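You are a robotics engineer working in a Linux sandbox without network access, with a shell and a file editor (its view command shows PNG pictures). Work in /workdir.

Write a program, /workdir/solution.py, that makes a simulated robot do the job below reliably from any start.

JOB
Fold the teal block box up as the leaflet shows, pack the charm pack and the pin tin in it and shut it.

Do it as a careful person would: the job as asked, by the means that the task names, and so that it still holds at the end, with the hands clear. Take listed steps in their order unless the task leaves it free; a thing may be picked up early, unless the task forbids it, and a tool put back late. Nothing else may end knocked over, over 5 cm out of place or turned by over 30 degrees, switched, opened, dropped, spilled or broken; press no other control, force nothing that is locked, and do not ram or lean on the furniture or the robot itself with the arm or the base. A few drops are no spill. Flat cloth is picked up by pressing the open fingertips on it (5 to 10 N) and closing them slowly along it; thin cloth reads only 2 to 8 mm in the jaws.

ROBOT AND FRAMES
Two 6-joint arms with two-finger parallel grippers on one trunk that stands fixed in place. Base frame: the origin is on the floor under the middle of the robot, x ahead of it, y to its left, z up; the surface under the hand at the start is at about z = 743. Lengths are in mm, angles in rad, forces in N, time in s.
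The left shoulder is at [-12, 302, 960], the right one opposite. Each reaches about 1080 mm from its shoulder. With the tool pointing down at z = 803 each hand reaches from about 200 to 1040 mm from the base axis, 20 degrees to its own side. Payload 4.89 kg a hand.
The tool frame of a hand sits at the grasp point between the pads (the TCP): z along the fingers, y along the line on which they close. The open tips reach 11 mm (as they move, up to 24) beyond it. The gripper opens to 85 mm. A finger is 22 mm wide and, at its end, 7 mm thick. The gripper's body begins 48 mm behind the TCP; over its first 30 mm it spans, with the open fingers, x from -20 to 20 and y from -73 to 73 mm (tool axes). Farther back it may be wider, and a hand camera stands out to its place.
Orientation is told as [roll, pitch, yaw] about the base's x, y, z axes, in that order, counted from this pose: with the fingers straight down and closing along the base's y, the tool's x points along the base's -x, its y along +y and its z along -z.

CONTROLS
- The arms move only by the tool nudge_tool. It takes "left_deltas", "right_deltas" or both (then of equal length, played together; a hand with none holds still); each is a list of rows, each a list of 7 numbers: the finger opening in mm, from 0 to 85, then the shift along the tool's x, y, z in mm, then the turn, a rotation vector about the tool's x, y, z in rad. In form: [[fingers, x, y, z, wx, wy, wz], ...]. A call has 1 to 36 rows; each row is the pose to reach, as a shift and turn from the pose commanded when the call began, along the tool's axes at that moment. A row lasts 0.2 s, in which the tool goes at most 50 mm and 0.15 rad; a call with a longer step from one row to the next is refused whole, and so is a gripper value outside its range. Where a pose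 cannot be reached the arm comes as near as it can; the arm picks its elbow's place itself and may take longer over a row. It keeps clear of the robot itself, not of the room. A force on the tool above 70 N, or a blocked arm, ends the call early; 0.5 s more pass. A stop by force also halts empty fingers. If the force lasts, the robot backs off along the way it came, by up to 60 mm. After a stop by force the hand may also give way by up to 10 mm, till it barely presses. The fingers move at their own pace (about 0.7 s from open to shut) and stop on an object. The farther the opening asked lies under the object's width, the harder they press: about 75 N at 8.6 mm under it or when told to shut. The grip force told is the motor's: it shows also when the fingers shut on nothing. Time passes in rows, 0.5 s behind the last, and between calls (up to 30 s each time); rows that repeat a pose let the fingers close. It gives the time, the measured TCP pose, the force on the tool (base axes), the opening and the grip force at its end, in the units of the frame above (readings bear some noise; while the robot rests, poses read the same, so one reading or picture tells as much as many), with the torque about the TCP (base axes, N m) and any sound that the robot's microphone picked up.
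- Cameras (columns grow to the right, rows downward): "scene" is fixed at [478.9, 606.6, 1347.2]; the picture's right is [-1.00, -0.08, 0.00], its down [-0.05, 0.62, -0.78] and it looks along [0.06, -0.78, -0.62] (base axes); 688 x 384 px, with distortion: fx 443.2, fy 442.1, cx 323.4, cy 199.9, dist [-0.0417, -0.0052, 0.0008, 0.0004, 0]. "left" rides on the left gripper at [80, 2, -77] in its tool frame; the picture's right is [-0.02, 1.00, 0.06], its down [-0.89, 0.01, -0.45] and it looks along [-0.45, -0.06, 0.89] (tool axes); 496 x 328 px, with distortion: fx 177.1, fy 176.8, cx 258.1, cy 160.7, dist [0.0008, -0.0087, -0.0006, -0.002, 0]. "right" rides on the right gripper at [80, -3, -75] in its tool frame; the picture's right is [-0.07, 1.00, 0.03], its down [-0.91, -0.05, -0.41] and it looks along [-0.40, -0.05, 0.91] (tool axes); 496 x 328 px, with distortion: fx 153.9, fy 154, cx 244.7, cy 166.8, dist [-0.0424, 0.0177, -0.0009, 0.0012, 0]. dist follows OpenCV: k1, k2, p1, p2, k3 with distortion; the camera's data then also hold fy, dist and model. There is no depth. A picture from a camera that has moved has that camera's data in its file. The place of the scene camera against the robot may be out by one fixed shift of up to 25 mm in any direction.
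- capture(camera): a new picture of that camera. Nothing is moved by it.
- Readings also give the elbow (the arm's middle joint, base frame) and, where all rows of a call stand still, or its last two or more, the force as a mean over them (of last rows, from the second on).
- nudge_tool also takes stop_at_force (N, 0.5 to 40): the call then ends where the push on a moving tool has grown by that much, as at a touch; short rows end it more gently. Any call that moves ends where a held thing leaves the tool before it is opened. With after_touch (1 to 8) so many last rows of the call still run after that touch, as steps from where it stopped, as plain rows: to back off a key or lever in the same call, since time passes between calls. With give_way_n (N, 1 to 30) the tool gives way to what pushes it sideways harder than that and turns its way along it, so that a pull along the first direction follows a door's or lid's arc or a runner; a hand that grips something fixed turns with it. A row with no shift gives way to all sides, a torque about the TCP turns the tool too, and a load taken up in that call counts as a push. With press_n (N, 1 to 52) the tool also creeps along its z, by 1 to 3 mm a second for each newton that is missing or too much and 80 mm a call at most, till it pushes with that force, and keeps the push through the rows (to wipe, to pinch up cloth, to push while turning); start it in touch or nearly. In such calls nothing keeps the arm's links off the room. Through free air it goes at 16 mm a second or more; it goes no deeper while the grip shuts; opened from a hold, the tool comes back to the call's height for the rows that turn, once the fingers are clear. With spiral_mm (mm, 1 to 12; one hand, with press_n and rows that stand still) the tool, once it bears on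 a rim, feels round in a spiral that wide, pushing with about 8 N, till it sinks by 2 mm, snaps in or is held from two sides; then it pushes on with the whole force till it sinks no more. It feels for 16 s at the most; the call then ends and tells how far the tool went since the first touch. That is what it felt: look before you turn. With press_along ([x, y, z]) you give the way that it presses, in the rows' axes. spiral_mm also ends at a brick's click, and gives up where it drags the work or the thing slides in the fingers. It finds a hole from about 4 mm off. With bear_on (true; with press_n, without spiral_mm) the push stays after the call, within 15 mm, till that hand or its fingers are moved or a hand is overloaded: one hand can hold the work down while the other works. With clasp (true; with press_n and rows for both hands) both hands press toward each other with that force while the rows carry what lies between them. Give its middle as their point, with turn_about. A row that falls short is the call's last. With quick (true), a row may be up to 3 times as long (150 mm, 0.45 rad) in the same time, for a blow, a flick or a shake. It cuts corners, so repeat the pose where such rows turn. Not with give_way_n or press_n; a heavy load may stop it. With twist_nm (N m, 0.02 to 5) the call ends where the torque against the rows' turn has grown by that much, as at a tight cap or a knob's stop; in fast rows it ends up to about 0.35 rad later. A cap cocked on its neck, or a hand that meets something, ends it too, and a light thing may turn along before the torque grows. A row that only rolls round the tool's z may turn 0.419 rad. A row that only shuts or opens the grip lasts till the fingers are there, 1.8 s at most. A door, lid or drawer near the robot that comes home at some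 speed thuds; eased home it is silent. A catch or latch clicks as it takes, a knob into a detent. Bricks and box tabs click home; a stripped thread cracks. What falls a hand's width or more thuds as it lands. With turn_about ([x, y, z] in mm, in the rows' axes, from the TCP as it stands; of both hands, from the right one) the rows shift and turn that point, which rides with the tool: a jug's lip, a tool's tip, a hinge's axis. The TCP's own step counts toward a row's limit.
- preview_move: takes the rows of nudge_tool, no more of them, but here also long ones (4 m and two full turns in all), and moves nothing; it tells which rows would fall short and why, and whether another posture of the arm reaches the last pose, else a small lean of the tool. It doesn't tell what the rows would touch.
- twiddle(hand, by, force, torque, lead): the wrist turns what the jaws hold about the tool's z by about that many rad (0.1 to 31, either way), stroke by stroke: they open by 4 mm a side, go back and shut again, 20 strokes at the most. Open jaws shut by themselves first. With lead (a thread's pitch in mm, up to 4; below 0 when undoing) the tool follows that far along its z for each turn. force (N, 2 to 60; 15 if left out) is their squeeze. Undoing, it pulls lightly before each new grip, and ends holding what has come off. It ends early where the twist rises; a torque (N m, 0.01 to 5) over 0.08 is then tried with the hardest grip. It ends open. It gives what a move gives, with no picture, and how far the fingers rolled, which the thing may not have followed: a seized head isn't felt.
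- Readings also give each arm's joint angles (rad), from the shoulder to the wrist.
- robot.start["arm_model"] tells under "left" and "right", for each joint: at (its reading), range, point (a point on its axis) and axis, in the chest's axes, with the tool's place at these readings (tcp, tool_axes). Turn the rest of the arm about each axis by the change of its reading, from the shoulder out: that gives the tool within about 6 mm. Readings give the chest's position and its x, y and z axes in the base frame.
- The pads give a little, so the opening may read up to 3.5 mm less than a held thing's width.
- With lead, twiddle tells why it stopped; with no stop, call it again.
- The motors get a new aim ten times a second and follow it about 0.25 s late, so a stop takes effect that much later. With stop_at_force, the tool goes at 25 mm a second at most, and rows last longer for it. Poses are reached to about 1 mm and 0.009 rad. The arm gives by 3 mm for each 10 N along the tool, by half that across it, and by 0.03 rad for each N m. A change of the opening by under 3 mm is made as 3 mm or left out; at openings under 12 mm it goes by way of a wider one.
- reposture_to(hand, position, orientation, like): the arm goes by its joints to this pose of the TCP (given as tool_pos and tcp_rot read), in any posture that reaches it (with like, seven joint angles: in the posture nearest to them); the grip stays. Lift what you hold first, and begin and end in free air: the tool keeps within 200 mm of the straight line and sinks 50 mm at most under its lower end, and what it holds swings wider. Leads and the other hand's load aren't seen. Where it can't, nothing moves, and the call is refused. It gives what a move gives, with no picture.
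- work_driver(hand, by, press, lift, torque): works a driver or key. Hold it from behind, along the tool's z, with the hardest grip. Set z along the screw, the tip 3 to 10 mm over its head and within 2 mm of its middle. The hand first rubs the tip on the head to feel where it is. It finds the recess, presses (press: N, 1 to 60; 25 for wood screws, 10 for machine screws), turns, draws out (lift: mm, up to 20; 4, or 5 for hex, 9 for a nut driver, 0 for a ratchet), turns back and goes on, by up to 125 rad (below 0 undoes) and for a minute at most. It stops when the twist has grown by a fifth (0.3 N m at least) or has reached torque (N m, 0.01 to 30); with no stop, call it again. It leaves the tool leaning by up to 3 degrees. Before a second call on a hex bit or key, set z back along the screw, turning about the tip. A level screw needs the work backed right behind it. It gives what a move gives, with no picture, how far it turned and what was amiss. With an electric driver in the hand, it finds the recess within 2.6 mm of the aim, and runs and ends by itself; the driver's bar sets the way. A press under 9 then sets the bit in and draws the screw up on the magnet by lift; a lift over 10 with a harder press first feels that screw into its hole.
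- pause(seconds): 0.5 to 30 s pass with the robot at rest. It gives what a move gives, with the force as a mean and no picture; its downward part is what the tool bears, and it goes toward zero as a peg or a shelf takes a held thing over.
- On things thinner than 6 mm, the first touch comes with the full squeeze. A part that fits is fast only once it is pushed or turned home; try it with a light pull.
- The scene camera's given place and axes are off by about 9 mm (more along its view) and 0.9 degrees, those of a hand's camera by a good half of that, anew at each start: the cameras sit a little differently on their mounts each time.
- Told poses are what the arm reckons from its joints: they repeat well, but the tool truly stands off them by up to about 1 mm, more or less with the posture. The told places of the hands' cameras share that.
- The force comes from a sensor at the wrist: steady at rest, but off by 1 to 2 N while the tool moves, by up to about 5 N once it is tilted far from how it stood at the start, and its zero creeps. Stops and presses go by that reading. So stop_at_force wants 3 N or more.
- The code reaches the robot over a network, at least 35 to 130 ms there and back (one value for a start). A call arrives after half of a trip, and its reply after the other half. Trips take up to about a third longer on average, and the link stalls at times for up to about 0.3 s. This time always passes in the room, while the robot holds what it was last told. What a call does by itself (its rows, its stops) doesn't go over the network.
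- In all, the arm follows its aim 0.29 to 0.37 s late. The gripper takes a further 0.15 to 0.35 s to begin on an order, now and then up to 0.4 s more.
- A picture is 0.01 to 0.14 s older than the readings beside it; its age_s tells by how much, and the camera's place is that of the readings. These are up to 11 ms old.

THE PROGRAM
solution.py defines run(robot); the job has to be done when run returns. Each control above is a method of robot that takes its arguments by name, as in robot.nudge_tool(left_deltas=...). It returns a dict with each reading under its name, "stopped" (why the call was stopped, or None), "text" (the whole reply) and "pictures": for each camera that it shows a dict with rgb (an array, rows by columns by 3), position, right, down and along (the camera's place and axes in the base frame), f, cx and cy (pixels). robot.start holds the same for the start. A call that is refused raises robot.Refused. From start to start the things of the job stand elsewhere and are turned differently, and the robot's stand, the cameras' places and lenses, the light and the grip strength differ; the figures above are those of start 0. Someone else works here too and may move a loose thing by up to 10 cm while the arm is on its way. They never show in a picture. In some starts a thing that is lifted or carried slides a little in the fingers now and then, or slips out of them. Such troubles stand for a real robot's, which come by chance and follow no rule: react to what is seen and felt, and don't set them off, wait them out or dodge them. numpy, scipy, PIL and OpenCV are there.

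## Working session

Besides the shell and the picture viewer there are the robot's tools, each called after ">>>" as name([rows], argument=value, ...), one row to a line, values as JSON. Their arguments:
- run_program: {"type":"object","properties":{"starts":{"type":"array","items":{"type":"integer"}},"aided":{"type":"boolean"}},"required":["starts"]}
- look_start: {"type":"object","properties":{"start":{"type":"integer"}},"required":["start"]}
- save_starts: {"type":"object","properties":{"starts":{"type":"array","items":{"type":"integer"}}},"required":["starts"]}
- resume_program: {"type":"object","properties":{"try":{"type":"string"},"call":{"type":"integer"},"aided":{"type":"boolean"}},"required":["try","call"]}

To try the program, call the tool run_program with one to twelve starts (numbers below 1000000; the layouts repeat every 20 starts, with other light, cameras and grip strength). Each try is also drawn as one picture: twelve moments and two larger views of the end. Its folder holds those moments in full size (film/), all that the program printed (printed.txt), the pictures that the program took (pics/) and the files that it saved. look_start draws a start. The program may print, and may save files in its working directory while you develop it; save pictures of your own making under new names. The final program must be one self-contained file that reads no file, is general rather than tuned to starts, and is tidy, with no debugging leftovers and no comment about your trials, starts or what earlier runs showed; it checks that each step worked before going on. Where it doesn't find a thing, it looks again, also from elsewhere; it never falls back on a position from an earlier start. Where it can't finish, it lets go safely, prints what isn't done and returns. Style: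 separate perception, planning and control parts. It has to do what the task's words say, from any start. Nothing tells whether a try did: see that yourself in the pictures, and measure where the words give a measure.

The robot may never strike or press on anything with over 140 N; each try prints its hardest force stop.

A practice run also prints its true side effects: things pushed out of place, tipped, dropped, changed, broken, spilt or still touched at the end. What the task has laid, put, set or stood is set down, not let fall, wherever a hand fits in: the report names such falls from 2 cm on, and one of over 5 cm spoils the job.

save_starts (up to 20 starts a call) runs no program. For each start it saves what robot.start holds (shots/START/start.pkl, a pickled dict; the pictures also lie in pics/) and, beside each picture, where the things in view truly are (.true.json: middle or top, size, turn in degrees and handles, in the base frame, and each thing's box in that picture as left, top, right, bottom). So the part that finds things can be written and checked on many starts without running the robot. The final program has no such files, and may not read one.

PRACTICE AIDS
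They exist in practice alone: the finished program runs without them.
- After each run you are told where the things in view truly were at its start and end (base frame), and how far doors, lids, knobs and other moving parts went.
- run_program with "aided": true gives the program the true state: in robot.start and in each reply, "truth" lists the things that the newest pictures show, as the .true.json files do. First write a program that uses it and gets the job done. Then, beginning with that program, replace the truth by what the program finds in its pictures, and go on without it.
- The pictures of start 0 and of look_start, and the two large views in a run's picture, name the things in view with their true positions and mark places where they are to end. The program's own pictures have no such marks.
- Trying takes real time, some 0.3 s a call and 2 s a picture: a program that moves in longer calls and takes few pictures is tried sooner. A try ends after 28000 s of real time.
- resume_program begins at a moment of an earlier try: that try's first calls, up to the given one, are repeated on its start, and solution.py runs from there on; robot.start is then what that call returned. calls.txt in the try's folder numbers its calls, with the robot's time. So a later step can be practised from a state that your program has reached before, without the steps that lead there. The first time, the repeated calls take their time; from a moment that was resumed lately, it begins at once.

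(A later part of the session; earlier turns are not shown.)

```bash
cd /workdir; ls runs | tail -15; ls runs/073_start607; cat runs/073_start607/printed.txt; tail -40 runs/073_start607/calls.txt | cut -c1-220
```

```text
070_start511
071_start504
072_start511
073_start600
073_start603
073_start604
073_start606
073_start607
073_start608
073_start610
073_start611
073_start612
073_start615
073_start616
073_start619
calls.txt
film
film.png
pics
printed.txt
solution.py
Could not roll the front wall over and lock it: the box does not look as it should.
Not done: roll the front wall over and lock it; fold up the back wall; fold the left wing of the lid; fold the right wing of the lid; fold the flap of the lid; pack the first of the two items; pack the second item; shut the box.
183 296.8 s nudge_tool
184 298.0 s nudge_tool
185 299.8 s nudge_tool
186 301.3 s nudge_tool
187 303.6 s nudge_tool
188 305.0 s nudge_tool
189 307.5 s nudge_tool
190 309.3 s nudge_tool
191 310.5 s nudge_tool
192 311.7 s nudge_tool
193 311.8 s capture
194 311.9 s capture
195 312.0 s capture
196 315.2 s nudge_tool
197 315.4 s capture
198 315.5 s capture
199 315.6 s capture
200 317.7 s nudge_tool
201 319.0 s nudge_tool
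202 319.1 s capture
203 319.2 s capture
204 319.3 s capture
205 322.2 s nudge_tool
206 322.3 s capture
207 322.4 s capture
208 322.5 s capture
209 324.6 s nudge_tool
210 325.7 s nudge_tool
211 325.9 s capture
212 326.0 s capture
213 326.1 s capture
214 328.6 s nudge_tool
215 328.8 s capture
216 328.9 s capture
217 329.0 s capture
218 331.0 s nudge_tool
219 332.2 s nudge_tool
220 332.3 s capture
221 332.4 s capture
222 332.6 s capture
```

View /workdir/runs/073_start607/film.png

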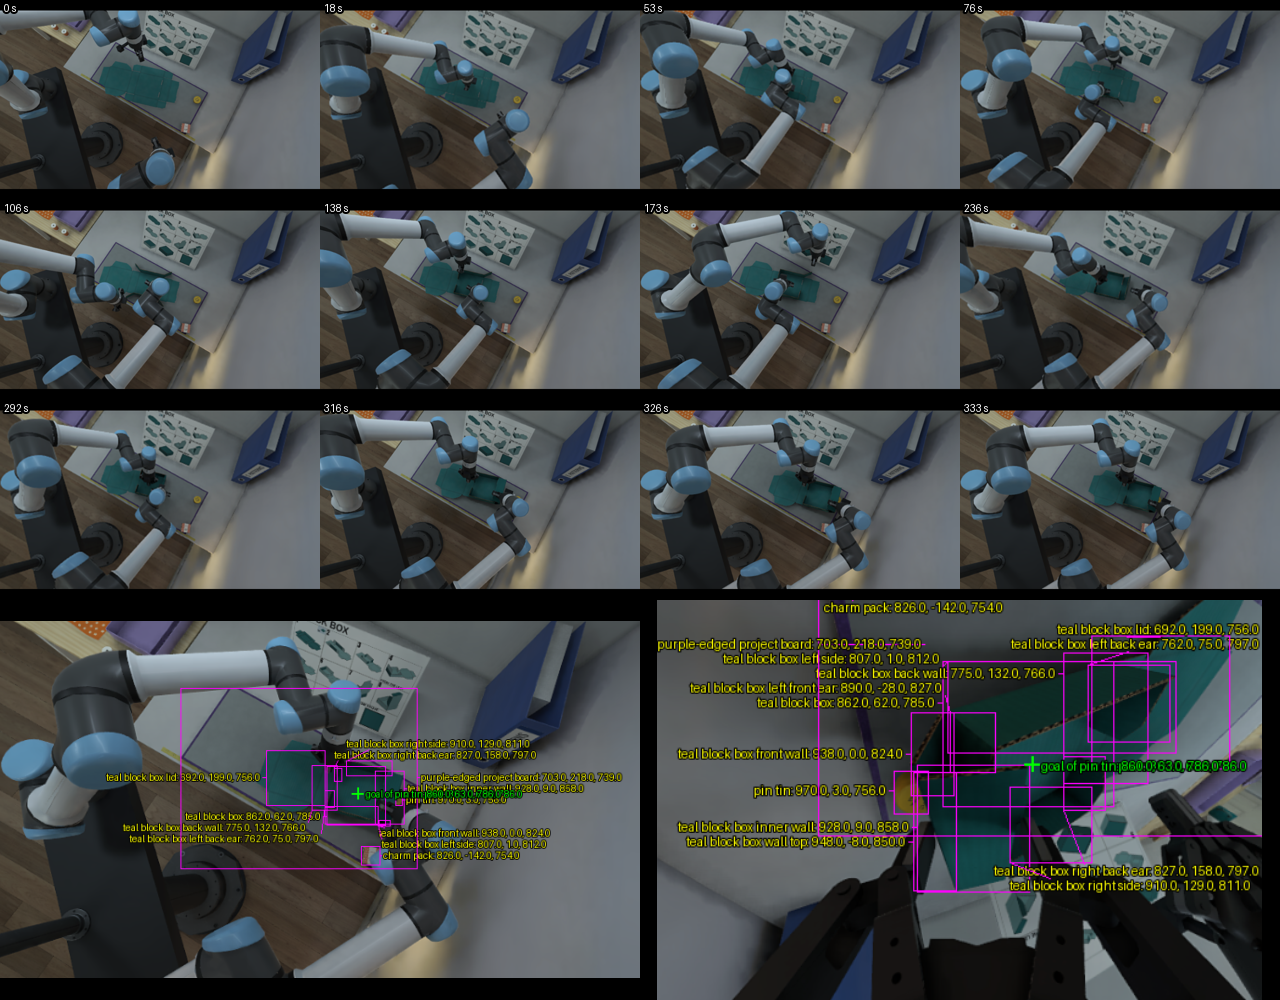

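```bash
cd /workdir; cp solution.py /tmp/solution_073_chk.py; cmp /tmp/solution_073.py solution.py && echo same; python3 dev/build.py last=7; grep -n "def \|^class " src/f_job.py; sed -n 140,183p runs/073_start607/calls.txt | tr '\n' ';'
```

```text
same
15:class Job:
18:    def __init__(self, robot):
25:    def steps(self):
43:    def survey(self):
66:    def feel_bottom(self):
80:    def observe(self, expected=None):
90:    def look_for(self, kind, views, middle, reach):
97:    def locate(self, kind):
110:    def in_room(self, poses):
113:    def move(self, hand, poses, step=40.0):
116:    def feel(self, hand, poses, force, step=5.0):
119:    def tip(self, hand):
122:    def force(self, hand):
125:    def travel(self, goals):
130:    def approach(self, goals):
137:    def get_ready(self, strokes):
150:    def pin(self, hand, pose):
156:    def unpin(self):
161:    def withdraw(self):
173:    def press_on_edge(self, hand, stroke, pose_at, force):
182:    def lift_edge(self, hand, stroke, ajar):
201:    def crease(self, strokes, force, expected):
219:    def fold_side(self, su):
224:    def fold_wing(self, su):
228:    def fold_flap(self, angle, rest):
232:    def fold_ear(self, panel):
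243:    def roll_front_wall(self):
265:    def crease_front_wall(self):
281:    def pinch_walls(self, hand):
291:    def press_tabs_home(self, hand, stroke):
303:    def fold_back_wall(self):
320:    def draw_onto_board(self, hand):
331:    def pack(self, spared):
346:    def reach_for(self, item, fetch):
357:    def pick_up(self, hand, kind, grasp):
369:    def put_in(self, hand, kind, lean):
385:    def shut(self):
406:    def bring_lid_over(self, rear, push, fore, tuck):
417:    def tuck_flap_in(self, rear, push, fore, tuck):
429:def attempt(job, step):
444:def run(robot):
140 225.2 s nudge_tool;141 226.8 s nudge_tool;142 227.9 s nudge_tool;143 229.9 s nudge_tool;144 231.5 s nudge_tool;145 236.5 s nudge_tool;146 236.6 s capture;147 236.8 s capture;148 236.9 s capture;149 239.2 s nudge_tool;150 240.8 s nudge_tool;151 242.4 s nudge_tool;152 244.8 s nudge_tool;153 249.2 s nudge_tool;154 250.5 s nudge_tool;155 252.1 s nudge_tool;156 253.7 s nudge_tool;157 257.3 s nudge_tool;158 258.5 s nudge_tool;159 260.1 s nudge_tool;160 261.7 s nudge_tool;161 264.0 s nudge_tool;162 265.4 s nudge_tool;163 268.1 s nudge_tool;164 269.9 s nudge_tool;165 271.0 s nudge_tool;166 272.2 s nudge_tool;167 272.4 s capture;168 272.5 s capture;169 272.6 s capture;170 275.6 s nudge_tool;171 275.7 s capture;172 275.9 s capture;173 276.0 s capture;174 278.3 s nudge_tool;175 279.8 s nudge_tool;176 281.4 s nudge_tool;177 284.7 s nudge_tool;178 289.4 s nudge_tool;179 290.5 s nudge_tool;180 292.1 s nudge_tool;181 293.6 s nudge_tool;182 295.2 s nudge_tool;183 296.8 s nudge_tool;
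```

>>> run_program(starts=[607,608,616], aided=true)

```text
start 607: the program ran to its end; ended at 301 s after 198 calls; force stops 0; side effects: kit front is still touched; kit inner is still touched; picture: runs/074_start607/film.png
truly, at the start (base frame, mm): teal block box middle [703.0, 215.0, 745.0], turned 55.0 degrees; charm pack middle [824.0, -142.0, 754.0], turned -31.0 degrees; teal block box inside top [702.0, 216.0, 746.0], turned 55.0 degrees; pin tin middle [969.0, 2.0, 756.0], turned 8.0 degrees; teal block box right back ear middle [672.0, 368.0, 745.0], turned to 0.0 degrees (shut 90.0, open 0.0); teal block box right side middle [765.0, 304.0, 745.0], turned to -0.0 degrees (shut 90.0, open 0.0); teal block box back wall middle [610.0, 279.0, 745.0], turned to -0.0 degrees (shut 90.0, open 0.0); purple-edged project board middle [700.0, 218.0, 739.0], turned -51.0 degrees; teal block box right lid wing middle [574.0, 423.0, 745.0], turned to 0.0 degrees (shut 90.0, open 0.0); teal block box lid middle [521.0, 341.0, 745.0], turned to 0.0 degrees (shut 90.0, open 0.0); teal block box right front ear middle [857.0, 239.0, 745.0], turned to -0.0 degrees (shut 90.0, open 0.0); block box leaflet middle [970.0, 429.0, 867.0], turned -46.0 degrees; teal block box front wall middle [796.0, 150.0, 745.0], turned to -0.0 degrees (shut 90.0, open 0.0); teal block box left back ear middle [549.0, 190.0, 745.0], turned to 0.0 degrees (shut 90.0, open 0.0); teal block box left side middle [641.0, 126.0, 745.0], turned to -0.0 degrees (shut 90.0, open 0.0); teal block box wall top middle [821.0, 133.0, 745.0], turned to -0.0 degrees (shut 90.0, open 0.0)
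truly, at the end (base frame, mm): teal block box middle [791.0, 144.0, 811.0], turned 52.0 degrees; teal block box inside top [789.0, 145.0, 812.0], turned 52.0 degrees; pin tin middle [970.0, 3.0, 756.0], turned 8.0 degrees; teal block box inner wall middle [854.0, 94.0, 890.0], turned to 74.9 degrees (shut 90.0, open 0.0); teal block box wall top middle [875.0, 78.0, 883.0], turned to 34.7 degrees (shut 90.0, open 0.0); teal block box left front ear middle [817.0, 56.0, 858.0], turned to 88.9 degrees (shut 90.0, open 0.0); teal block box front wall middle [866.0, 85.0, 856.0], turned to 49.4 degrees (shut 90.0, open 0.0); teal block box right front ear middle [883.0, 139.0, 858.0], turned to 87.0 degrees (shut 90.0, open 0.0); teal block box right back ear middle [755.0, 240.0, 817.0], turned to 88.9 degrees (shut 90.0, open 0.0); teal block box left back ear middle [689.0, 157.0, 817.0], turned to 87.4 degrees (shut 90.0, open 0.0); teal block box left side middle [735.0, 84.0, 837.0], turned to 89.1 degrees (shut 90.0, open 0.0); teal block box back wall middle [704.0, 212.0, 784.0], turned to 2.5 degrees (shut 90.0, open 0.0); teal block box right side middle [837.0, 213.0, 836.0], turned to 88.1 degrees (shut 90.0, open 0.0); purple-edged project board middle [702.0, 219.0, 739.0], turned -51.0 degrees; teal block box lid middle [621.0, 278.0, 766.0], turned to 2.3 degrees (shut 90.0, open 0.0); teal block box right lid wing middle [679.0, 356.0, 764.0], turned to 0.0 degrees (shut 90.0, open 0.0)
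truly, parts that move: teal block box right back ear turns from 90 (shut) to 0 (open) degrees: 0 at the start, -78.9 to 167.9 on the way, 88.9 at the end; teal block box right side turns from 90 (shut) to 0 (open) degrees: -0 at the start, -0 to 161.8 on the way, 88.1 at the end; teal block box back wall turns from 90 (shut) to 0 (open) degrees: -0 at the start, -2.3 to 2.5 on the way, 2.5 at the end; teal block box right lid wing turns from 90 (shut) to 0 (open) degrees: 0 at the start, 0 to 0 on the way, 0 at the end; teal block box lid turns from 90 (shut) to 0 (open) degrees: 0 at the start, -0.6 to 2.5 on the way, 2.3 at the end; teal block box right front ear turns from 90 (shut) to 0 (open) degrees: -0 at the start, -78.9 to 166.9 on the way, 87 at the end; teal block box front wall turns from 90 (shut) to 0 (open) degrees: -0 at the start, -0 to 90.6 on the way, 49.4 at the end; teal block box left back ear turns from 90 (shut) to 0 (open) degrees: 0 at the start, -78.8 to 166.9 on the way, 87.4 at the end
step 7 failed: the tabs do not click home
step 7 failed: no hand can reach it
step 7 failed: no hand can reach it
step 7 failed: no hand can reach it
step 7 failed: no hand can reach it
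GAVE UP roll the front wall over and lock it
t=300 calls=198 real=478

start 608: the program ran to its end; ended at 263 s after 171 calls; force stops 0; side effects: none; picture: runs/074_start608/film.png
truly, at the start (base frame, mm): teal block box middle [666.0, 201.0, 756.0], turned -165.0 degrees; charm pack middle [910.0, -82.0, 764.0], turned 135.0 degrees; teal block box inside top [666.0, 200.0, 757.0], turned -165.0 degrees; pin tin middle [915.0, -184.0, 763.0], turned -139.0 degrees; teal block box inner wall middle [620.0, 368.0, 756.0], turned to 0.0 degrees (shut 90.0, open 0.0); teal block box wall top middle [628.0, 340.0, 756.0], turned to 0.0 degrees (shut 90.0, open 0.0); teal block box front wall middle [636.0, 311.0, 756.0], turned to -0.0 degrees (shut 90.0, open 0.0); teal block box left front ear middle [740.0, 338.0, 756.0], turned to -0.0 degrees (shut 90.0, open 0.0); teal block box right front ear middle [532.0, 282.0, 756.0], turned to -0.0 degrees (shut 90.0, open 0.0); teal block box right lid wing middle [630.0, -41.0, 756.0], turned to 0.0 degrees (shut 90.0, open 0.0); teal block box left side middle [770.0, 230.0, 756.0], turned to -0.0 degrees (shut 90.0, open 0.0); teal block box lid flap middle [751.0, -112.0, 756.0], turned to 0.0 degrees (shut 90.0, open 0.0); teal block box right side middle [561.0, 173.0, 756.0], turned to -0.0 degrees (shut 90.0, open 0.0); teal block box lid middle [724.0, -12.0, 756.0], turned to 0.0 degrees (shut 90.0, open 0.0); teal block box right back ear middle [591.0, 65.0, 756.0], turned to 0.0 degrees (shut 90.0, open 0.0); purple-edged project board middle [697.0, 138.0, 750.0], turned -57.0 degrees
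truly, at the end (base frame, mm): teal block box middle [670.0, 203.0, 756.0], turned -165.0 degrees; charm pack middle [911.0, -81.0, 764.0], turned 135.0 degrees; teal block box inside top [671.0, 201.0, 758.0], turned -165.0 degrees; pin tin middle [917.0, -185.0, 763.0], turned -140.0 degrees; teal block box wall top middle [648.0, 284.0, 809.0], turned to 86.5 degrees (shut 90.0, open 0.0); teal block box inner wall middle [649.0, 280.0, 783.0], turned to 92.7 degrees (shut 90.0, open 0.0); teal block box front wall middle [647.0, 287.0, 783.0], turned to 89.5 degrees (shut 90.0, open 0.0); teal block box left side middle [749.0, 224.0, 783.0], turned to 89.1 degrees (shut 90.0, open 0.0); teal block box right side middle [591.0, 182.0, 783.0], turned to 89.1 degrees (shut 90.0, open 0.0); teal block box left back ear middle [743.0, 135.0, 783.0], turned to 87.4 degrees (shut 90.0, open 0.0); purple-edged project board middle [699.0, 139.0, 750.0], turned -57.0 degrees; teal block box right back ear middle [642.0, 108.0, 783.0], turned to 87.9 degrees (shut 90.0, open 0.0); teal block box back wall middle [700.0, 94.0, 756.0], turned to -0.2 degrees (shut 90.0, open 0.0); block box leaflet middle [962.0, 309.0, 878.0], turned -54.0 degrees; teal block box lid middle [728.0, -11.0, 756.0], turned to 0.1 degrees (shut 90.0, open 0.0); teal block box left lid wing middle [823.0, 12.0, 756.0], turned to -0.0 degrees (shut 90.0, open 0.0)
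truly, parts that move: teal block box inner wall turns from 90 (shut) to 0 (open) degrees: 0 at the start, 0 to 107.2 on the way, 92.7 at the end; teal block box wall top turns from 90 (shut) to 0 (open) degrees: 0 at the start, -0.1 to 91.3 on the way, 86.5 at the end; teal block box front wall turns from 90 (shut) to 0 (open) degrees: -0 at the start, -0 to 90.5 on the way, 89.5 at the end; teal block box left front ear turns from 90 (shut) to 0 (open) degrees: -0 at the start, -78.9 to 167 on the way, 89.6 at the end; teal block box right front ear turns from 90 (shut) to 0 (open) degrees: -0 at the start, -78.8 to 167.8 on the way, 89.6 at the end; teal block box right lid wing turns from 90 (shut) to 0 (open) degrees: 0 at the start, 0 to 0 on the way, -0 at the end; teal block box left side turns from 90 (shut) to 0 (open) degrees: -0 at the start, -0 to 161.7 on the way, 89.1 at the end; teal block box lid flap turns from 90 (shut) to 0 (open) degrees: 0 at the start, 0 to 0 on the way, 0 at the end
t=263 calls=171 real=430

start 616: the program ran to its end; ended at 277 s after 175 calls; force stops 0; side effects: none; picture: runs/074_start616/film.png
truly, at the start (base frame, mm): teal block box middle [721.0, 154.0, 760.0], turned 53.0 degrees; charm pack middle [834.0, -107.0, 769.0], turned -121.0 degrees; teal block box inside top [720.0, 155.0, 762.0], turned 53.0 degrees; pin tin middle [889.0, -145.0, 771.0], turned 176.0 degrees; teal block box right back ear middle [696.0, 308.0, 760.0], turned to 0.0 degrees (shut 90.0, open 0.0); teal block box back wall middle [631.0, 223.0, 760.0], turned to -0.0 degrees (shut 90.0, open 0.0); teal block box right side middle [786.0, 241.0, 760.0], turned to -0.0 degrees (shut 90.0, open 0.0); teal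 block box right lid wing middle [601.0, 368.0, 760.0], turned to 0.0 degrees (shut 90.0, open 0.0); teal block box lid middle [545.0, 288.0, 760.0], turned to 0.0 degrees (shut 90.0, open 0.0); purple-edged project board middle [715.0, 153.0, 754.0], turned -53.0 degrees; teal block box left back ear middle [566.0, 136.0, 760.0], turned to 0.0 degrees (shut 90.0, open 0.0); teal block box left lid wing middle [483.0, 212.0, 760.0], turned to 0.0 degrees (shut 90.0, open 0.0); teal block box left side middle [656.0, 68.0, 760.0], turned to -0.0 degrees (shut 90.0, open 0.0); teal block box lid flap middle [462.0, 350.0, 760.0], turned to 0.0 degrees (shut 90.0, open 0.0); teal block box right front ear middle [876.0, 172.0, 760.0], turned to -0.0 degrees (shut 90.0, open 0.0); teal block box front wall middle [811.0, 86.0, 760.0], turned to -0.0 degrees (shut 90.0, open 0.0)
truly, at the end (base frame, mm): teal block box middle [715.0, 157.0, 760.0], turned 53.0 degrees; charm pack middle [827.0, -104.0, 769.0], turned -120.0 degrees; teal block box inside top [713.0, 158.0, 762.0], turned 53.0 degrees; pin tin middle [883.0, -142.0, 771.0], turned 176.0 degrees; teal block box wall top middle [781.0, 106.0, 813.0], turned to 87.4 degrees (shut 90.0, open 0.0); teal block box inner wall middle [778.0, 108.0, 787.0], turned to 91.8 degrees (shut 90.0, open 0.0); teal block box front wall middle [784.0, 104.0, 787.0], turned to 89.5 degrees (shut 90.0, open 0.0); teal block box left side middle [665.0, 92.0, 787.0], turned to 89.1 degrees (shut 90.0, open 0.0); purple-edged project board middle [706.0, 155.0, 754.0], turned -53.0 degrees; teal block box right side middle [765.0, 222.0, 787.0], turned to 89.1 degrees (shut 90.0, open 0.0); teal block box left back ear middle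 [616.0, 166.0, 787.0], turned to 89.3 degrees (shut 90.0, open 0.0); teal block box right back ear middle [680.0, 250.0, 787.0], turned to 87.5 degrees (shut 90.0, open 0.0); teal block box back wall middle [625.0, 225.0, 760.0], turned to -0.1 degrees (shut 90.0, open 0.0); block box leaflet middle [977.0, 364.0, 882.0], turned -57.0 degrees; teal block box lid middle [539.0, 291.0, 760.0], turned to 0.1 degrees (shut 90.0, open 0.0); teal block box left lid wing middle [477.0, 216.0, 760.0], turned to 0.0 degrees (shut 90.0, open 0.0)
truly, parts that move: teal block box right back ear turns from 90 (shut) to 0 (open) degrees: 0 at the start, -78.9 to 167.1 on the way, 87.5 at the end; teal block box back wall turns from 90 (shut) to 0 (open) degrees: -0 at the start, -2.3 to 0.5 on the way, -0.1 at the end; teal block box right side turns from 90 (shut) to 0 (open) degrees: -0 at the start, -0 to 161.8 on the way, 89.1 at the end; teal block box right lid wing turns from 90 (shut) to 0 (open) degrees: 0 at the start, 0 to 0 on the way, 0 at the end; teal block box lid turns from 90 (shut) to 0 (open) degrees: 0 at the start, -0.6 to 0.1 on the way, 0.1 at the end; teal block box left back ear turns from 90 (shut) to 0 (open) degrees: 0 at the start, -78.9 to 170.7 on the way, 89.3 at the end; teal block box left lid wing turns from 90 (shut) to 0 (open) degrees: 0 at the start, 0 to 0 on the way, 0 at the end; teal block box left side turns from 90 (shut) to 0 (open) degrees: -0 at the start, -0 to 161.9 on the way, 89.1 at the end
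t=277 calls=175 real=421
```

```bash
cd /workdir; sed -n 108,330p src/f_job.py; sed -n 425,470p src/f_job.py
```

```text
    # ------------------------------------------------------------------ moving about the box

    def in_room(self, poses):
        return [placed(self.box.frame(), pose) for pose in poses]

    def move(self, hand, poses, step=40.0):
        self.rig.move(hand, self.in_room(poses), step)

    def feel(self, hand, poses, force, step=5.0):
        return self.rig.feel(hand, self.in_room(poses), force, step)

    def tip(self, hand):
        return self.box.frame().local(tip_of(self.rig.pose(hand)))

    def force(self, hand):
        return self.rig.force(hand) @ self.box.frame().axes

    def travel(self, goals):
        for tracks in self.planner.routes(self.rig.aims, goals, self.box):
            self.rig.move_hands({hand: track + track[-1:] for hand, track in tracks.items()})
            self.rig.check_arrival(tracks)

    def approach(self, goals):
        """Brings the hands to poses in the box's frame. Gives whether the box has stayed in its place."""
        before = self.box.frame()
        self.travel({hand: placed(before, pose) for hand, pose in goals.items()})
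        self.observe()
        return all(np.linalg.norm(self.box.frame()(pose.origin) - before(pose.origin)) < 15 for pose in goals.values())

    def get_ready(self, strokes):
        """Brings one hand over the start of the best stroke and pins the card with the other."""
        for _ in range(TRIES):
            _, hand, stroke, pin = self.planner.choose(self.box, strokes, self.rig.aims, self.pinning)
            if pin is None:
                self.travel({hand: self.in_room(stroke.poses())[0]})
                return hand, stroke
            self.unpin()
            if self.approach({hand: stroke.poses()[0], OTHER[hand]: shifted(pin, UP * HOVER)}):
                self.pin(OTHER[hand], pin)
                return hand, stroke
        raise StepFailed('the box keeps moving')

    def pin(self, hand, pose):
        self.move(hand, [shifted(pose, UP * 3)], step=22)
        self.pinning, self.box['on_lid'] = hand, tip_of(pose)[1] > BACK_V
        if self.rig.bear_down(hand, 44) < 18:
            raise StepFailed('the card is not pinned')

    def unpin(self):
        hand, self.pinning, self.box['on_lid'] = self.pinning, None, False
        if hand:
            self.rig.rise(hand, HOVER + 15)

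    def withdraw(self):
        """Sets down what the hands hold, and takes them up off the box."""
        self.pinning, self.box['on_lid'] = None, False
        for hand in HANDS:
            if self.rig.is_gripping(hand):
                self.rig.set_down(hand, 250)
            self.rig.rise(hand, max(10, HOVER + 10 - self.tip(hand)[2]))
        if self.doubts:
            self.observe()

    # ------------------------------------------------------------------ folding

    def press_on_edge(self, hand, stroke, pose_at, force):
        """Moves the fingers' back against a panel's edge till it pushes back. Gives how deep they then aim."""
        free, depth, push = self.force(hand), -1.5, 0.0
        while push < force - 2 and depth < force * 0.7:
            depth += min(4, (force - push) * 0.35)
            self.move(hand, [pose_at(depth)], step=4)
            push = (self.force(hand) - free) @ stroke.outward
        return depth

    def lift_edge(self, hand, stroke, ajar):
        """Drags a flat panel's edge up by friction, so far that it will stay ajar by this angle."""
        for force, beside, height in LIFTS:
            self.move(hand, [stroke.at(stroke.length + beside, 5)] * 2, step=25)
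            free = self.force(hand)
            self.feel(hand, [stroke.at(stroke.length + beside, -3.5)], 3, step=1)
            if self.tip(hand)[2] - stroke.floor > -2:
                height = self.tip(hand)[2] - stroke.floor
            self.move(hand, [stroke.at(stroke.length + beside, height)])
            depth = self.press_on_edge(hand, stroke, partial(stroke.lifting, height, 0), force)
            self.move(hand, [stroke.lifting(height, 28, depth), stroke.lifting(height, 46, depth - 1)])
            if (self.force(hand) - free) @ stroke.outward > 3:
                return
            self.move(hand, [stroke.at(stroke.length + 11, 35), stroke.poses()[0]])
            self.observe()
            if self.box[stroke.panel] > ajar:
                return
        raise StepFailed('the edge of the card does not come up')

    def crease(self, strokes, force, expected):
        """Folds a panel over and lets it spring back. Gives the angle at which it rests."""
        hand, stroke = self.get_ready(strokes)
        before = {name: self.box[name] for name in expected}
        self.doubts = [expected] + [{**before, stroke.panel: angle} for angle in range(0, 70, 10)]
        if self.box[stroke.panel] < 18:
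            self.lift_edge(hand, stroke, 13)
        first = np.clip(self.box[stroke.panel], 16, 50)
        self.move(hand, [stroke.at(stroke.length + 11, 35)] * 2 + [stroke.carrying(first, -6)] * 2, step=25)
        depth = self.press_on_edge(hand, stroke, partial(stroke.carrying, first), 13)
        self.move(hand, stroke.fold(first, depth), step=12)
        if force:
            self.rig.press_down(hand, force)
        self.move(hand, stroke.ease() + stroke.poses()[:1] * 2)
        self.rig.resync(hand)
        self.observe(expected)
        return self.box[stroke.panel]

    def fold_side(self, su):
        strokes = crease_strokes(('side', su), SIDE_EDGE - SIDE_U, 168, (0, -22, 22, -42, 42, -65, 65))
        if self.crease(strokes, 40, {('side', su): 85, ('ear', su, 1): -36, ('ear', su, -1): -36}) < 68:
            raise StepFailed('the side does not stand up')

    def fold_wing(self, su):
        if self.crease(crease_strokes(('wing', su), WING_EDGE - WING_U, 185, (255, 215)), 14, {('wing', su): 95}) < 80:
            raise StepFailed('the wing does not stand up')

    def fold_flap(self, angle, rest):
        if self.crease(crease_strokes('flap', FLAP_EDGE - FLAP_V, angle, (0, -35, 35)), 0, {'flap': rest}) < 0.7 * rest:
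            raise StepFailed('the flap does not stand up')

    def fold_ear(self, panel):
        hand, stroke = self.get_ready(ear_strokes(panel, self.box))
        self.doubts = [{panel: angle} for angle in range(-40, 21, 10)]
        self.move(hand, stroke.sweep(), step=25)
        self.rig.set_width(hand, stroke.GAP)
        self.rig.set_width(hand, stroke.WIDTH)
        self.move(hand, stroke.leave() + stroke.leave()[-1:], step=20)
        self.observe({panel: 90})
        if self.box[panel] < 45:
            raise StepFailed('the ear still stands out')

    def roll_front_wall(self):
        if self.box['front'] < 30:
            self.crease_front_wall()
        hand, stroke = self.get_ready(roll_strokes())
        if self.box['front'] < 30:
            raise StepFailed('the front wall does not come up')
        self.rig.sounds = ''
        self.move(hand, stroke.poses()[1:3], step=15)
        try:
            self.move(hand, stroke.rolling(), step=6)
            self.pinch_walls(hand)
            self.box = self.box.changed(TRAY)
            self.press_tabs_home(hand, stroke)
        finally:
            self.rig.set_width(hand, stroke.WIDTH)
        self.rig.move_hands({each: [shifted(self.rig.aims[each], UP * CARRY)] * 2 for each in HANDS}, step=25)
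        if 'click' not in self.rig.sounds:
            self.box = self.box.changed({**SPRUNG_WALL, 'inner': 66})
            raise StepFailed('the tabs do not click home')
        self.doubts = ()
        self.observe()

    def crease_front_wall(self):
        """Stands the wall up and presses its top flat, then lets both spring back."""
        hand, stroke = self.get_ready(raise_strokes())
        self.doubts = FRONT_WALLS
        if self.box['top'] + self.box['inner'] < 18:
            self.lift_edge(hand, stroke.opener, 18)
            self.move(hand, stroke.opening(), step=25)
        self.move(hand, stroke.get_under(), step=25)
        self.move(hand, stroke.raising(), step=12)
        self.move(hand, stroke.flattening(), step=6)
        self.rig.press_down(hand, 34)
        self.rig.rise(hand, 30)
        self.move(hand, stroke.letting_go(), step=25)
        self.box = self.box.changed(SPRUNG_WALL)
        self.unpin()

    def pinch_walls(self, hand):
        """Squeezes the inner wall against the front wall, lifting it where its tabs drag on the bottom."""
        self.rig.set_width(hand, 4.0)
        for _ in range(12):
            if self.rig.pose(hand).width < 11:
                break
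            self.rig.move(hand, [shifted(self.rig.aims[hand], self.box.frame().axes @ (0, -0.5, 2))] * 3)
        if self.force(hand)[2] < 0:
            self.rig.relax(hand)

    def press_tabs_home(self, hand, stroke):
        """The other hand bears on the wall's top; the tabs sink into their slots as this hand lets go."""
        self.unpin()
        press = self.planner.press_beside(hand, self.rig.aims[hand], self.box.frame(), stroke.presses)
        if not press:
            raise StepFailed('no hand can press on the front wall')
        self.travel({OTHER[hand]: shifted(press, UP * OVER_RIM)})
        self.rig.move(OTHER[hand], [shifted(press, UP * 6)], step=20)
        self.rig.bear_down(OTHER[hand], 36, give=0)
        self.rig.set_width(hand, 24.0)
        self.rig.rise(OTHER[hand], OVER_RIM + 15)

    def fold_back_wall(self):
        """Swings the back wall up by the lid's flap, and lays the lid down again for its wings."""
        if self.box['flap'] < 20:
            self.fold_flap(56, 28)
        hand, stroke = self.get_ready(swing_strokes())
        self.doubts = [{'back': angle} for angle in range(1, 50, 6)]
        self.move(hand, [stroke.astride(35), stroke.astride(0)], step=20)
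        self.rig.set_width(hand, 0.0)
        if not self.rig.is_gripping(hand):
            raise StepFailed('the flap is not between the fingers')
        self.move(hand, stroke.swing(), step=32)
        self.move(hand, stroke.swing()[::-1], step=32)
        self.draw_onto_board(hand)
        self.rig.set_width(hand, stroke.WIDTH)
        self.move(hand, [stroke.astride(35), shifted(stroke.astride(35), UP * 80)], step=25)
        self.observe({'back': 7, 'flap': 35})

    def draw_onto_board(self, hand):
        """Slides the box by its flap, if need be, so that fingers fit in between the wings and the leaflet."""
        overhang = self.planner.overhang(self.box)
        if overhang > 8:
            shift = -min(overhang, 45) * self.planner.board.axes[:, 0]
            self.unpin()
            self.rig.move(hand, [shifted(self.rig.aims[hand], shift + UP * 3)] * 2, step=8)
            self.box = self.box.changed({'x': self.box['x'] + shift[0], 'y': self.box['y'] + shift[1]})

    # ------------------------------------------------------------------ packing

                return
        raise StepFailed('the flap does not go in behind the front wall')


def attempt(job, step):
    """Does a step, anew if need be. Gives why it failed, or None."""
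    job.doubts, job.planner.caution = (), 1.0
    for _ in range(ATTEMPTS):
        try:
            return step()
        except StepFailed as failure:
            reason = failure
        if isinstance(reason, NoPlan):
            job.planner.caution *= 0.6
        with suppress(StepFailed):
            job.withdraw()
    return reason


def run(robot):
    job = Job(robot)
    steps = list(job.steps())
    for index, (name, step) in enumerate(steps):
        reason = attempt(job, step)
        if reason:
            print(f'Could not {name}: {reason}.')
            print('Not done: ' + '; '.join(name for name, _ in steps[index:]) + '.')
            return
    print('The box is folded, packed and shut.')
```

```bash
cd /workdir; cat dev/lg.sh; awk '/step 7/{p=1} p' runs/074_start607/log.txt | cut -c1-230 | head -90; wc runs/074_start607/log.txt
```

```text
#!/bin/bash
# lg.sh [run prefix] [from step] [to step]
d=$(ls -d /workdir/runs/$1* | tail -1); awk -v a=${2:-0} -v b=${3:-99} '/^STEP/{s=$2} s>=a&&s<=b' $d/log.txt | sed -E 's/ +/ /g; s/\[ /[/g; s/ \]/]/g; s/ lag[0-4]\.[0-9]//g; s/row [0-9]+ \((left|right) hand\): //' | python3 -c "
import sys,re
for l in sys.stdin:
    if re.match(r' \d+ t',l): l=re.sub(r'\[[^\]]*\]',lambda m:'['+' '.join(str(round(float(x))) for x in m.group(0)[1:-1].split())+']',l); l=re.sub(r' F \[-?[01] -?[01] -?[01]\]','',l); l=re.sub(r' t\d+','',l,count=1)
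    print(l.rstrip()[:170])"
  186  2260 12012 runs/074_start607/log.txt
```

```bash
cd /workdir; grep -n "def \|^class " src/d_plan.py | tr '\n' ';' | sed 's/  */ /g' | cut -c1-3500
```

```text
7:def aim(yaw, lean_u=0.0, lean_v=0.0):;13:def at_tip(tip, axes, width=0.0):;17:def placed(frame, pose):;21:def shifted(pose, by):;25:def blend(start, goal, share):;31:def tip_extent(axes, direction):;36:def standing_on(point, axes):;41:class Stroke:;49: def lever(self, pin):;53: def poses(self):;62:class Crease(Stroke):;65: def __init__(self, panel, length, angle, along, flip, lean):;75: def at(self, out, up):;79: def on_face(self, angle, radius):;83: def lever(self, pin):;86: def lifting(self, height, angle, depth):;91: def carrying(self, angle, depth):;96: def fold(self, first, depth):;101: def ease(self):;105: def poses(self):;110:class EarPinch(Stroke):;116: def __init__(self, panel, box, flip, tilt, first_lean, last_lean):;125: def at(self, inward, outward, height, lean, width=WIDTH):;129: def beside(self, height):;133: def behind(self, angle):;139: def astride(self, height=HEIGHT):;142: def sweep(self):;146: def leave(self):;152: def poses(self):;157:class LidSwing(Stroke):;164: def __init__(self, across, flip, tilt, first_lean):;167: def at(self, angle, off=0.0):;173: def astride(self, off):;176: def swing(self):;179: def poses(self):;183:class Pusher(Stroke):;186: def __init__(self, across, tilt, flip=0):;189: def edge_at(self, point, lean):;195: def jaws_at(self, point, lean, width):;201:class WallRaise(Pusher):;209: def __init__(self, across, tilt, flip):;213: def lever(self, pin):;216: def opening(self):;220: def get_under(self):;223: def raising(self):;228: def flattening(self):;231: def letting_go(self):;234: def poses(self):;239:class RollOver(Pusher):;247: def before_wall(self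, z):;250: def rolling(self):;258: def poses(self):;262:def heading(angle):;266:def lid_point(back, lid, distance):;271:class LidPush(Pusher):;277: def loosening(self):;281: def on_lid(self, back, lid):;289: def behind_flap(self, z):;292: def behind_wall(self, off, z=45.0):;295: def poses(self):;300:class FlapTuck(Pusher):;305: def at(self, point):;308: def before_wall(self, off, z=40.0):;311: def waiting(self):;314: def astride(self, lid, flap, up=0.0):;321: def bending(self, flap):;324: def lowering(self, flap):;327: def on_top(self, z):;331: def poses(self):;336:def costing(stroke, cost):;341:def crease_strokes(panel, length, angle, places):;346:def raise_strokes():;351:def roll_strokes():;356:def ear_strokes(panel, box):;363:def swing_strokes():;368:def gap(balls, others):;375:def card_balls(*boxes):;383:class NoPlan(StepFailed):;387:class Planner:;392: def __init__(self, arms, board):;398: def arm_gap(self):;401: def reaches(self, hand, pose, margin=1.0):;404: def clutter(self, without=None):;407: def room_gap(self, balls):;413: def overhang(self, box):;418: def fits(self, hand, pose):;421: def follows(self, hand, path, margin=1.0):;427: def effort(self, hand, pose, start):;434: def nearer(self, hand, pose):;441: def above(self, hand, origin, roll=0.0):;445: def park(self, hand, drawn_in=False):;452: def lookouts(self, point, roll):;457: def pin_poses(self, hand, frame, spots, start):;468: def choose(self, box, strokes, poses, pinning):;512: def press_beside(self, hand, held, frame, spots):;526: def choose_pushers(self, box):;530: def possible(hand, strokes):;548: def holding(self, foot, yaw, lean, width):;553: def can_lift(self, hand, pose, other_arm):;558: def free_spots(self, box, kind):;567: def place_for(self, box, kind, hand, lean, poses):;583: def choose_fetch(self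, box, item, poses):;607: def glide(self, hand, start, goal, count=None):;
```

```bash
cd /workdir; bash dev/lg.sh 074_start607 7 7; sed -n 183,261p src/d_plan.py; sed -n 346,355p src/d_plan.py; sed -n 512,525p src/d_plan.py
```

```text
STEP 7 roll the front wall over and lock it call 124
 125 r4 [2 13 97] lag25.7
 126 r7 [0 -209 105] F [-1 0 2]
 127 l4 [1 14 106]
 match 0.76 cpu 0.2
 OBS 130 err [0.4 -0.2 -0.2] 0.3
 131 l5 [0 14 9]
 132 l4 [0 14 6] F [-5 8 40]
 133 l4 [0 14 6] F [-2 1 45]
 134 r5 [0 -209 10] F [-1 -1 2]
 135 r9 [0 -209 5] F [-1 -1 2] FELT
 136 r1 [1 -210 5] F [-1 -1 2]
 137 r3 [0 -203 5] F [-1 -3 3]
 138 r2 [0 -202 5] F [0 -10 3]
 139 r1 [0 -202 5] lag6.0 F [2 -14 2]
 140 r1 [0 -202 5] lag6.5 F [4 -16 2]
 141 r2 [1 -188 40] lag6.6 F [-1 -13 6] wt=16 iw=24
 142 r5 [0 -215 50] F [-2 0 1] wt=2 iw=20
 143 r13 [1 -219 7] F [-2 0 3]
 144 r16 [0 -85 67] F [-3 -1 7] fw=85 wt=12 iw=56
 145 r6 [0 -83 63] lag11.9 F [-6 -1 20] wt=18 iw=80
 146 r4 [0 -84 62] lag11.5 F [-8 -4 33] fw=82 wt=23
 147 r2 [1 -83 72] lag20.1 F [-2 -2 2] fw=87 wt=13 iw=56
 148 r6 [0 -186 100] F [-3 0 2] fw=46 wt=8 iw=43
 149 l4 [0 15 100] lag21.1
 150 l13 [0 15 106] r13 [-20 -186 104] F [-2 1 1] w56.3/56 g0
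 match 0.76 cpu 0.5
 OBS 153 err [0.4 -0.6 -0.2] 0.2 wt 45/8 iw 0/43
 154 l5 [-1 16 10]
 155 l4 [0 15 6] F [-5 8 40]
 156 l4 [0 15 6] F [-2 2 43]
 157 r8 [-21 -110 57] F [-3 0 5] w56.3/56 g1 fw=76 wt=12 iw=58
 158 r18 [-21 -79 19] F [-2 6 1] w16.8/13 g16 fw=90 wt=38 iw=129 lfe=90
 159 r1 [-21 -82 19] F [-3 -2 0] w9.2/4 g27 wt=57 iw=122
 160 r4 [-21 -83 19] F [-3 -2 0] w9.2/4 g21
 161 l4 [-1 16 99] lag21.5 wt=59 iw=121
 162 l14 [60 -80 93] F [-1 0 2]
 163 l2 [60 -80 63] F [0 1 2]
 164 l4 [60 -80 59] F [-4 9 32] wt=61 iw=119 bw=-2 tilt2
 165 l4 [60 -80 58] F [-5 9 36] tilt2
 166 r1 [-20 -83 19] w24.4/24 g0 wt=70 iw=108 tilt3
 167 l3 [60 -81 90] lag18.6 fw=89 wt=60 iw=104 bw=-0
 168 r1 [-21 -83 23] w56.8/56 g0 fw=86 wt=49 iw=94
 169 l5 [60 -80 168] F [0 1 2] r5 [-22 -82 102] F [-2 0 0] w57.1/56 g1 fw=66 wt=40 iw=79 bw=2 tilt9
FAILED the tabs do not click home
 170 l2 [60 -81 178] tilt9
 171 r2 [-22 -82 112] w57.1/56 g1 tilt11
 match 0.46 cpu 0.8
 OBS 174 err [-10.5 6. -29.2] -1.7 fw 59/64 wt 43/39 iw 66/79 rs 76/89 rbe 93/89 rfe 91/88
 175 l5 [0 15 107] F [-1 0 2] r5 [-20 -186 104] F [-3 1 1] w57.1/56 g1 fw=53 wt=35 iw=76 l=2 rfe=87 tilt9
 match 0.48 cpu 0.8
 OBS 178 err [12.5 0.5 -21.2] 2.4 fw 58/53 wt 41/35 iw 34/76 rbe 93/89 rfe 91/87
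FAILED no hand can reach it
 179 l2 [-11 117 116] tilt9
 180 r2 [-38 -83 114] F [-3 1 1] w57.1/56 g1 tilt10
 match 0.46 cpu 0.8
 OBS 183 err [16.5 0.2 -27.2] 3.3 fw 58/52 iw 28/76 rs 84/88 rbe 93/89 rfe 91/87
FAILED no hand can reach it
 184 l2 [-14 118 126] tilt10
 185 r2 [-42 -83 125] F [-3 0 1] w57.1/56 g2 fw=50 tilt12
 match 0.43 cpu 0.8
 OBS 188 err [16.5 1.2 -33.2] 3.2 fw 58/51 iw 28/76 rs 84/88 rbe 93/89 rfe 91/87
FAILED no hand can reach it
 189 l2 [-14 118 136] tilt12
 190 r2 [-42 -83 134] F [-2 0 1] w57.1/56 g2 tilt13
 match 0.40 cpu 0.8
 OBS 193 err [16.7 2.3 -39.2] 3.1 fw 58/50 iw 28/75 rs 84/88 rbe 93/89 rfe 91/87
FAILED no hand can reach it
 194 l2 [-13 118 146] F [0 1 2] tilt13
 195 r2 [-42 -82 144] F [-2 1 1] w57.1/56 g1 tilt14
 match 0.38 cpu 0.8
 OBS 198 err [16.3 2.8 -45.2] 3.1 fw 58/49 iw 28/75 rs 84/88 rbe 93/89 rfe 91/87
END err [16.3 2.8 -45.2] 3.1 fw 58/49 iw 28/75 rs 84/88 rbe 93/89 rfe 91/87
class Pusher(Stroke):
    """Fingers that push along v, at one place across the box. Points are (v, z); the wrist leans toward +v."""

    def __init__(self, across, tilt, flip=0):
        self.across, self.tilt, self.flip = across, tilt, flip

    def edge_at(self, point, lean):
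        """Shut fingers go with their smooth, narrow side first; the leading edge of their end is at a point."""
        axes = aim(90 * np.sign(self.LEAN), self.tilt, lean)
        corner = TIP_THICKNESS * abs(sin(self.tilt)) * heading(90 - lean)
        return at_tip(vec(self.across, point + corner) + axes[:, 0] * TIP_HALF_WIDTH, axes)

    def jaws_at(self, point, lean, width):
        """The fingers stand one behind the other; the middle between their ends is at a point."""
        corner = TIP_HALF_WIDTH * abs(sin(self.tilt)) * heading(90 - lean)
        return at_tip(vec(self.across, point + corner), aim(self.flip, self.tilt, lean), width)


class WallRaise(Pusher):
    """Shut fingers get under the inner wall, stand the front wall up and press its top flat."""

    LEAN = -25.0
    ARC = ((6, 94), (9.5, 60), (22, 61), (42, 61), (62, 62), (82, 65), (94, 68.5), (101, 66.7))
    pins = BOTTOM_PINS
    shapes = [{'front': 75, 'top': 50, 'inner': 50}]

    def __init__(self, across, tilt, flip):
        super().__init__(across, tilt, flip)
        self.opener = Crease('inner', INNER_V - INNER_EDGE + CARD * (abs(across) > 20), 0, across, flip, tilt)

    def lever(self, pin):
        return self.opener.lever(pin)

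    def opening(self):
        path = [self.opener.lifting(0, angle, 5) for angle in (58, 72, 72)]
        return path + [self.opener.at(self.opener.length + 11, 45)]

    def get_under(self):
        return [self.edge_at((INNER_EDGE - 10, z), -12) for z in (45, 7)]

    def raising(self):
        """The fingers push close to the wall's top, or else the inner crease would take all of the bend."""
        return [self.edge_at(vec(FRONT_V, CARD / 2) + radius * heading(180 - angle), self.LEAN)
                for angle, radius in self.ARC]

    def flattening(self):
        return [self.edge_at((-71, z), lean) for z, lean in ((62, self.LEAN), (55, -10), (48, 0), (48, 0))]

    def letting_go(self):
        return [self.edge_at(point, -12) for point in ((-150, 73), (-175, HOVER))]

    def poses(self):
        return (self.opener.poses()[:2] + self.get_under() + self.raising()[::3] + self.flattening()[-1:]
                + self.letting_go()[-1:])


class RollOver(Pusher):
    """One open finger sweeps the inner wall down over the front ears; the other backs the front wall up."""

    WIDTH = 56.0
    ARC = ((-10, 44, -25), (20, 43, -22), (45, 42, -14), (65, 41, -6), (86, 40, 0))
    pins, shapes = WallRaise.pins, WallRaise.shapes
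    presses = [(across, FRONT_V + 6.5, RIM) for across in (-40, 40, -60, 60)]

    def before_wall(self, z):
        return self.jaws_at((-185, z), -20, self.WIDTH)

    def rolling(self):
        path = [self.jaws_at((-109, 52), -35, self.WIDTH)]
        for angle, radius, lean in self.ARC:
            inner = vec(FRONT_V + 6.5, RIM - 0.5) + radius * heading(-angle) + CARD / 2 * heading(90 - angle)
            width = (inner[0] - FRONT_V + 2.5) / cos(lean)
            path.append(self.jaws_at(inner - width / 2 * heading(-lean), lean, width))
        return path

    def poses(self):
        return [self.before_wall(HOVER), self.before_wall(60)] + self.rolling()


def raise_strokes():
    return [costing(WallRaise(across, tilt, flip), abs(across) / 12 + abs(tilt) / 4)
            for across, flip, tilt in product((0, -12, 12, -45, 45), (0, 180), (0, -8, 8, -15, 15, -21, 21, -27, 27))]


def roll_strokes():
    return [costing(RollOver(across, tilt, flip), abs(across) / 25 + abs(tilt) / 8)
            for across, flip, tilt in product((-20, 20, -35, 35, -48, 48), (0, 180), (0, -10, 10, -20, 20))]


    def press_beside(self, hand, held, frame, spots):
        """A pose in which the other hand presses on one of the spots while this hand keeps a pose, or None."""
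        balls, other, options = self.arms[hand].balls(held), OTHER[hand], []
        for spot, toward, lean in product(spots, range(0, 181, 30), (8, 18, 28, 36)):
            drift = vec(0, lean / 6 * sin(toward), 0)    # leaning fingers slide toward their wrist under load
            pose = placed(frame, standing_on(spot - drift, aim(toward, *lean * heading(toward))))
            if np.linalg.norm(pose.origin - held.origin) > 75 and self.reaches(other, pose):
                options.append(((lean / 25) ** 2 * (1 + sin(toward)) + self.effort(other, pose, pose), pose))
        for _, pose in sorted(options, key=lambda option: option[0]):
            if all(gap(self.arms[other].balls(stop), balls) > self.arm_gap and self.fits(other, stop)
                   for stop in (pose, shifted(pose, UP * OVER_RIM))):
                return pose
        return None
```

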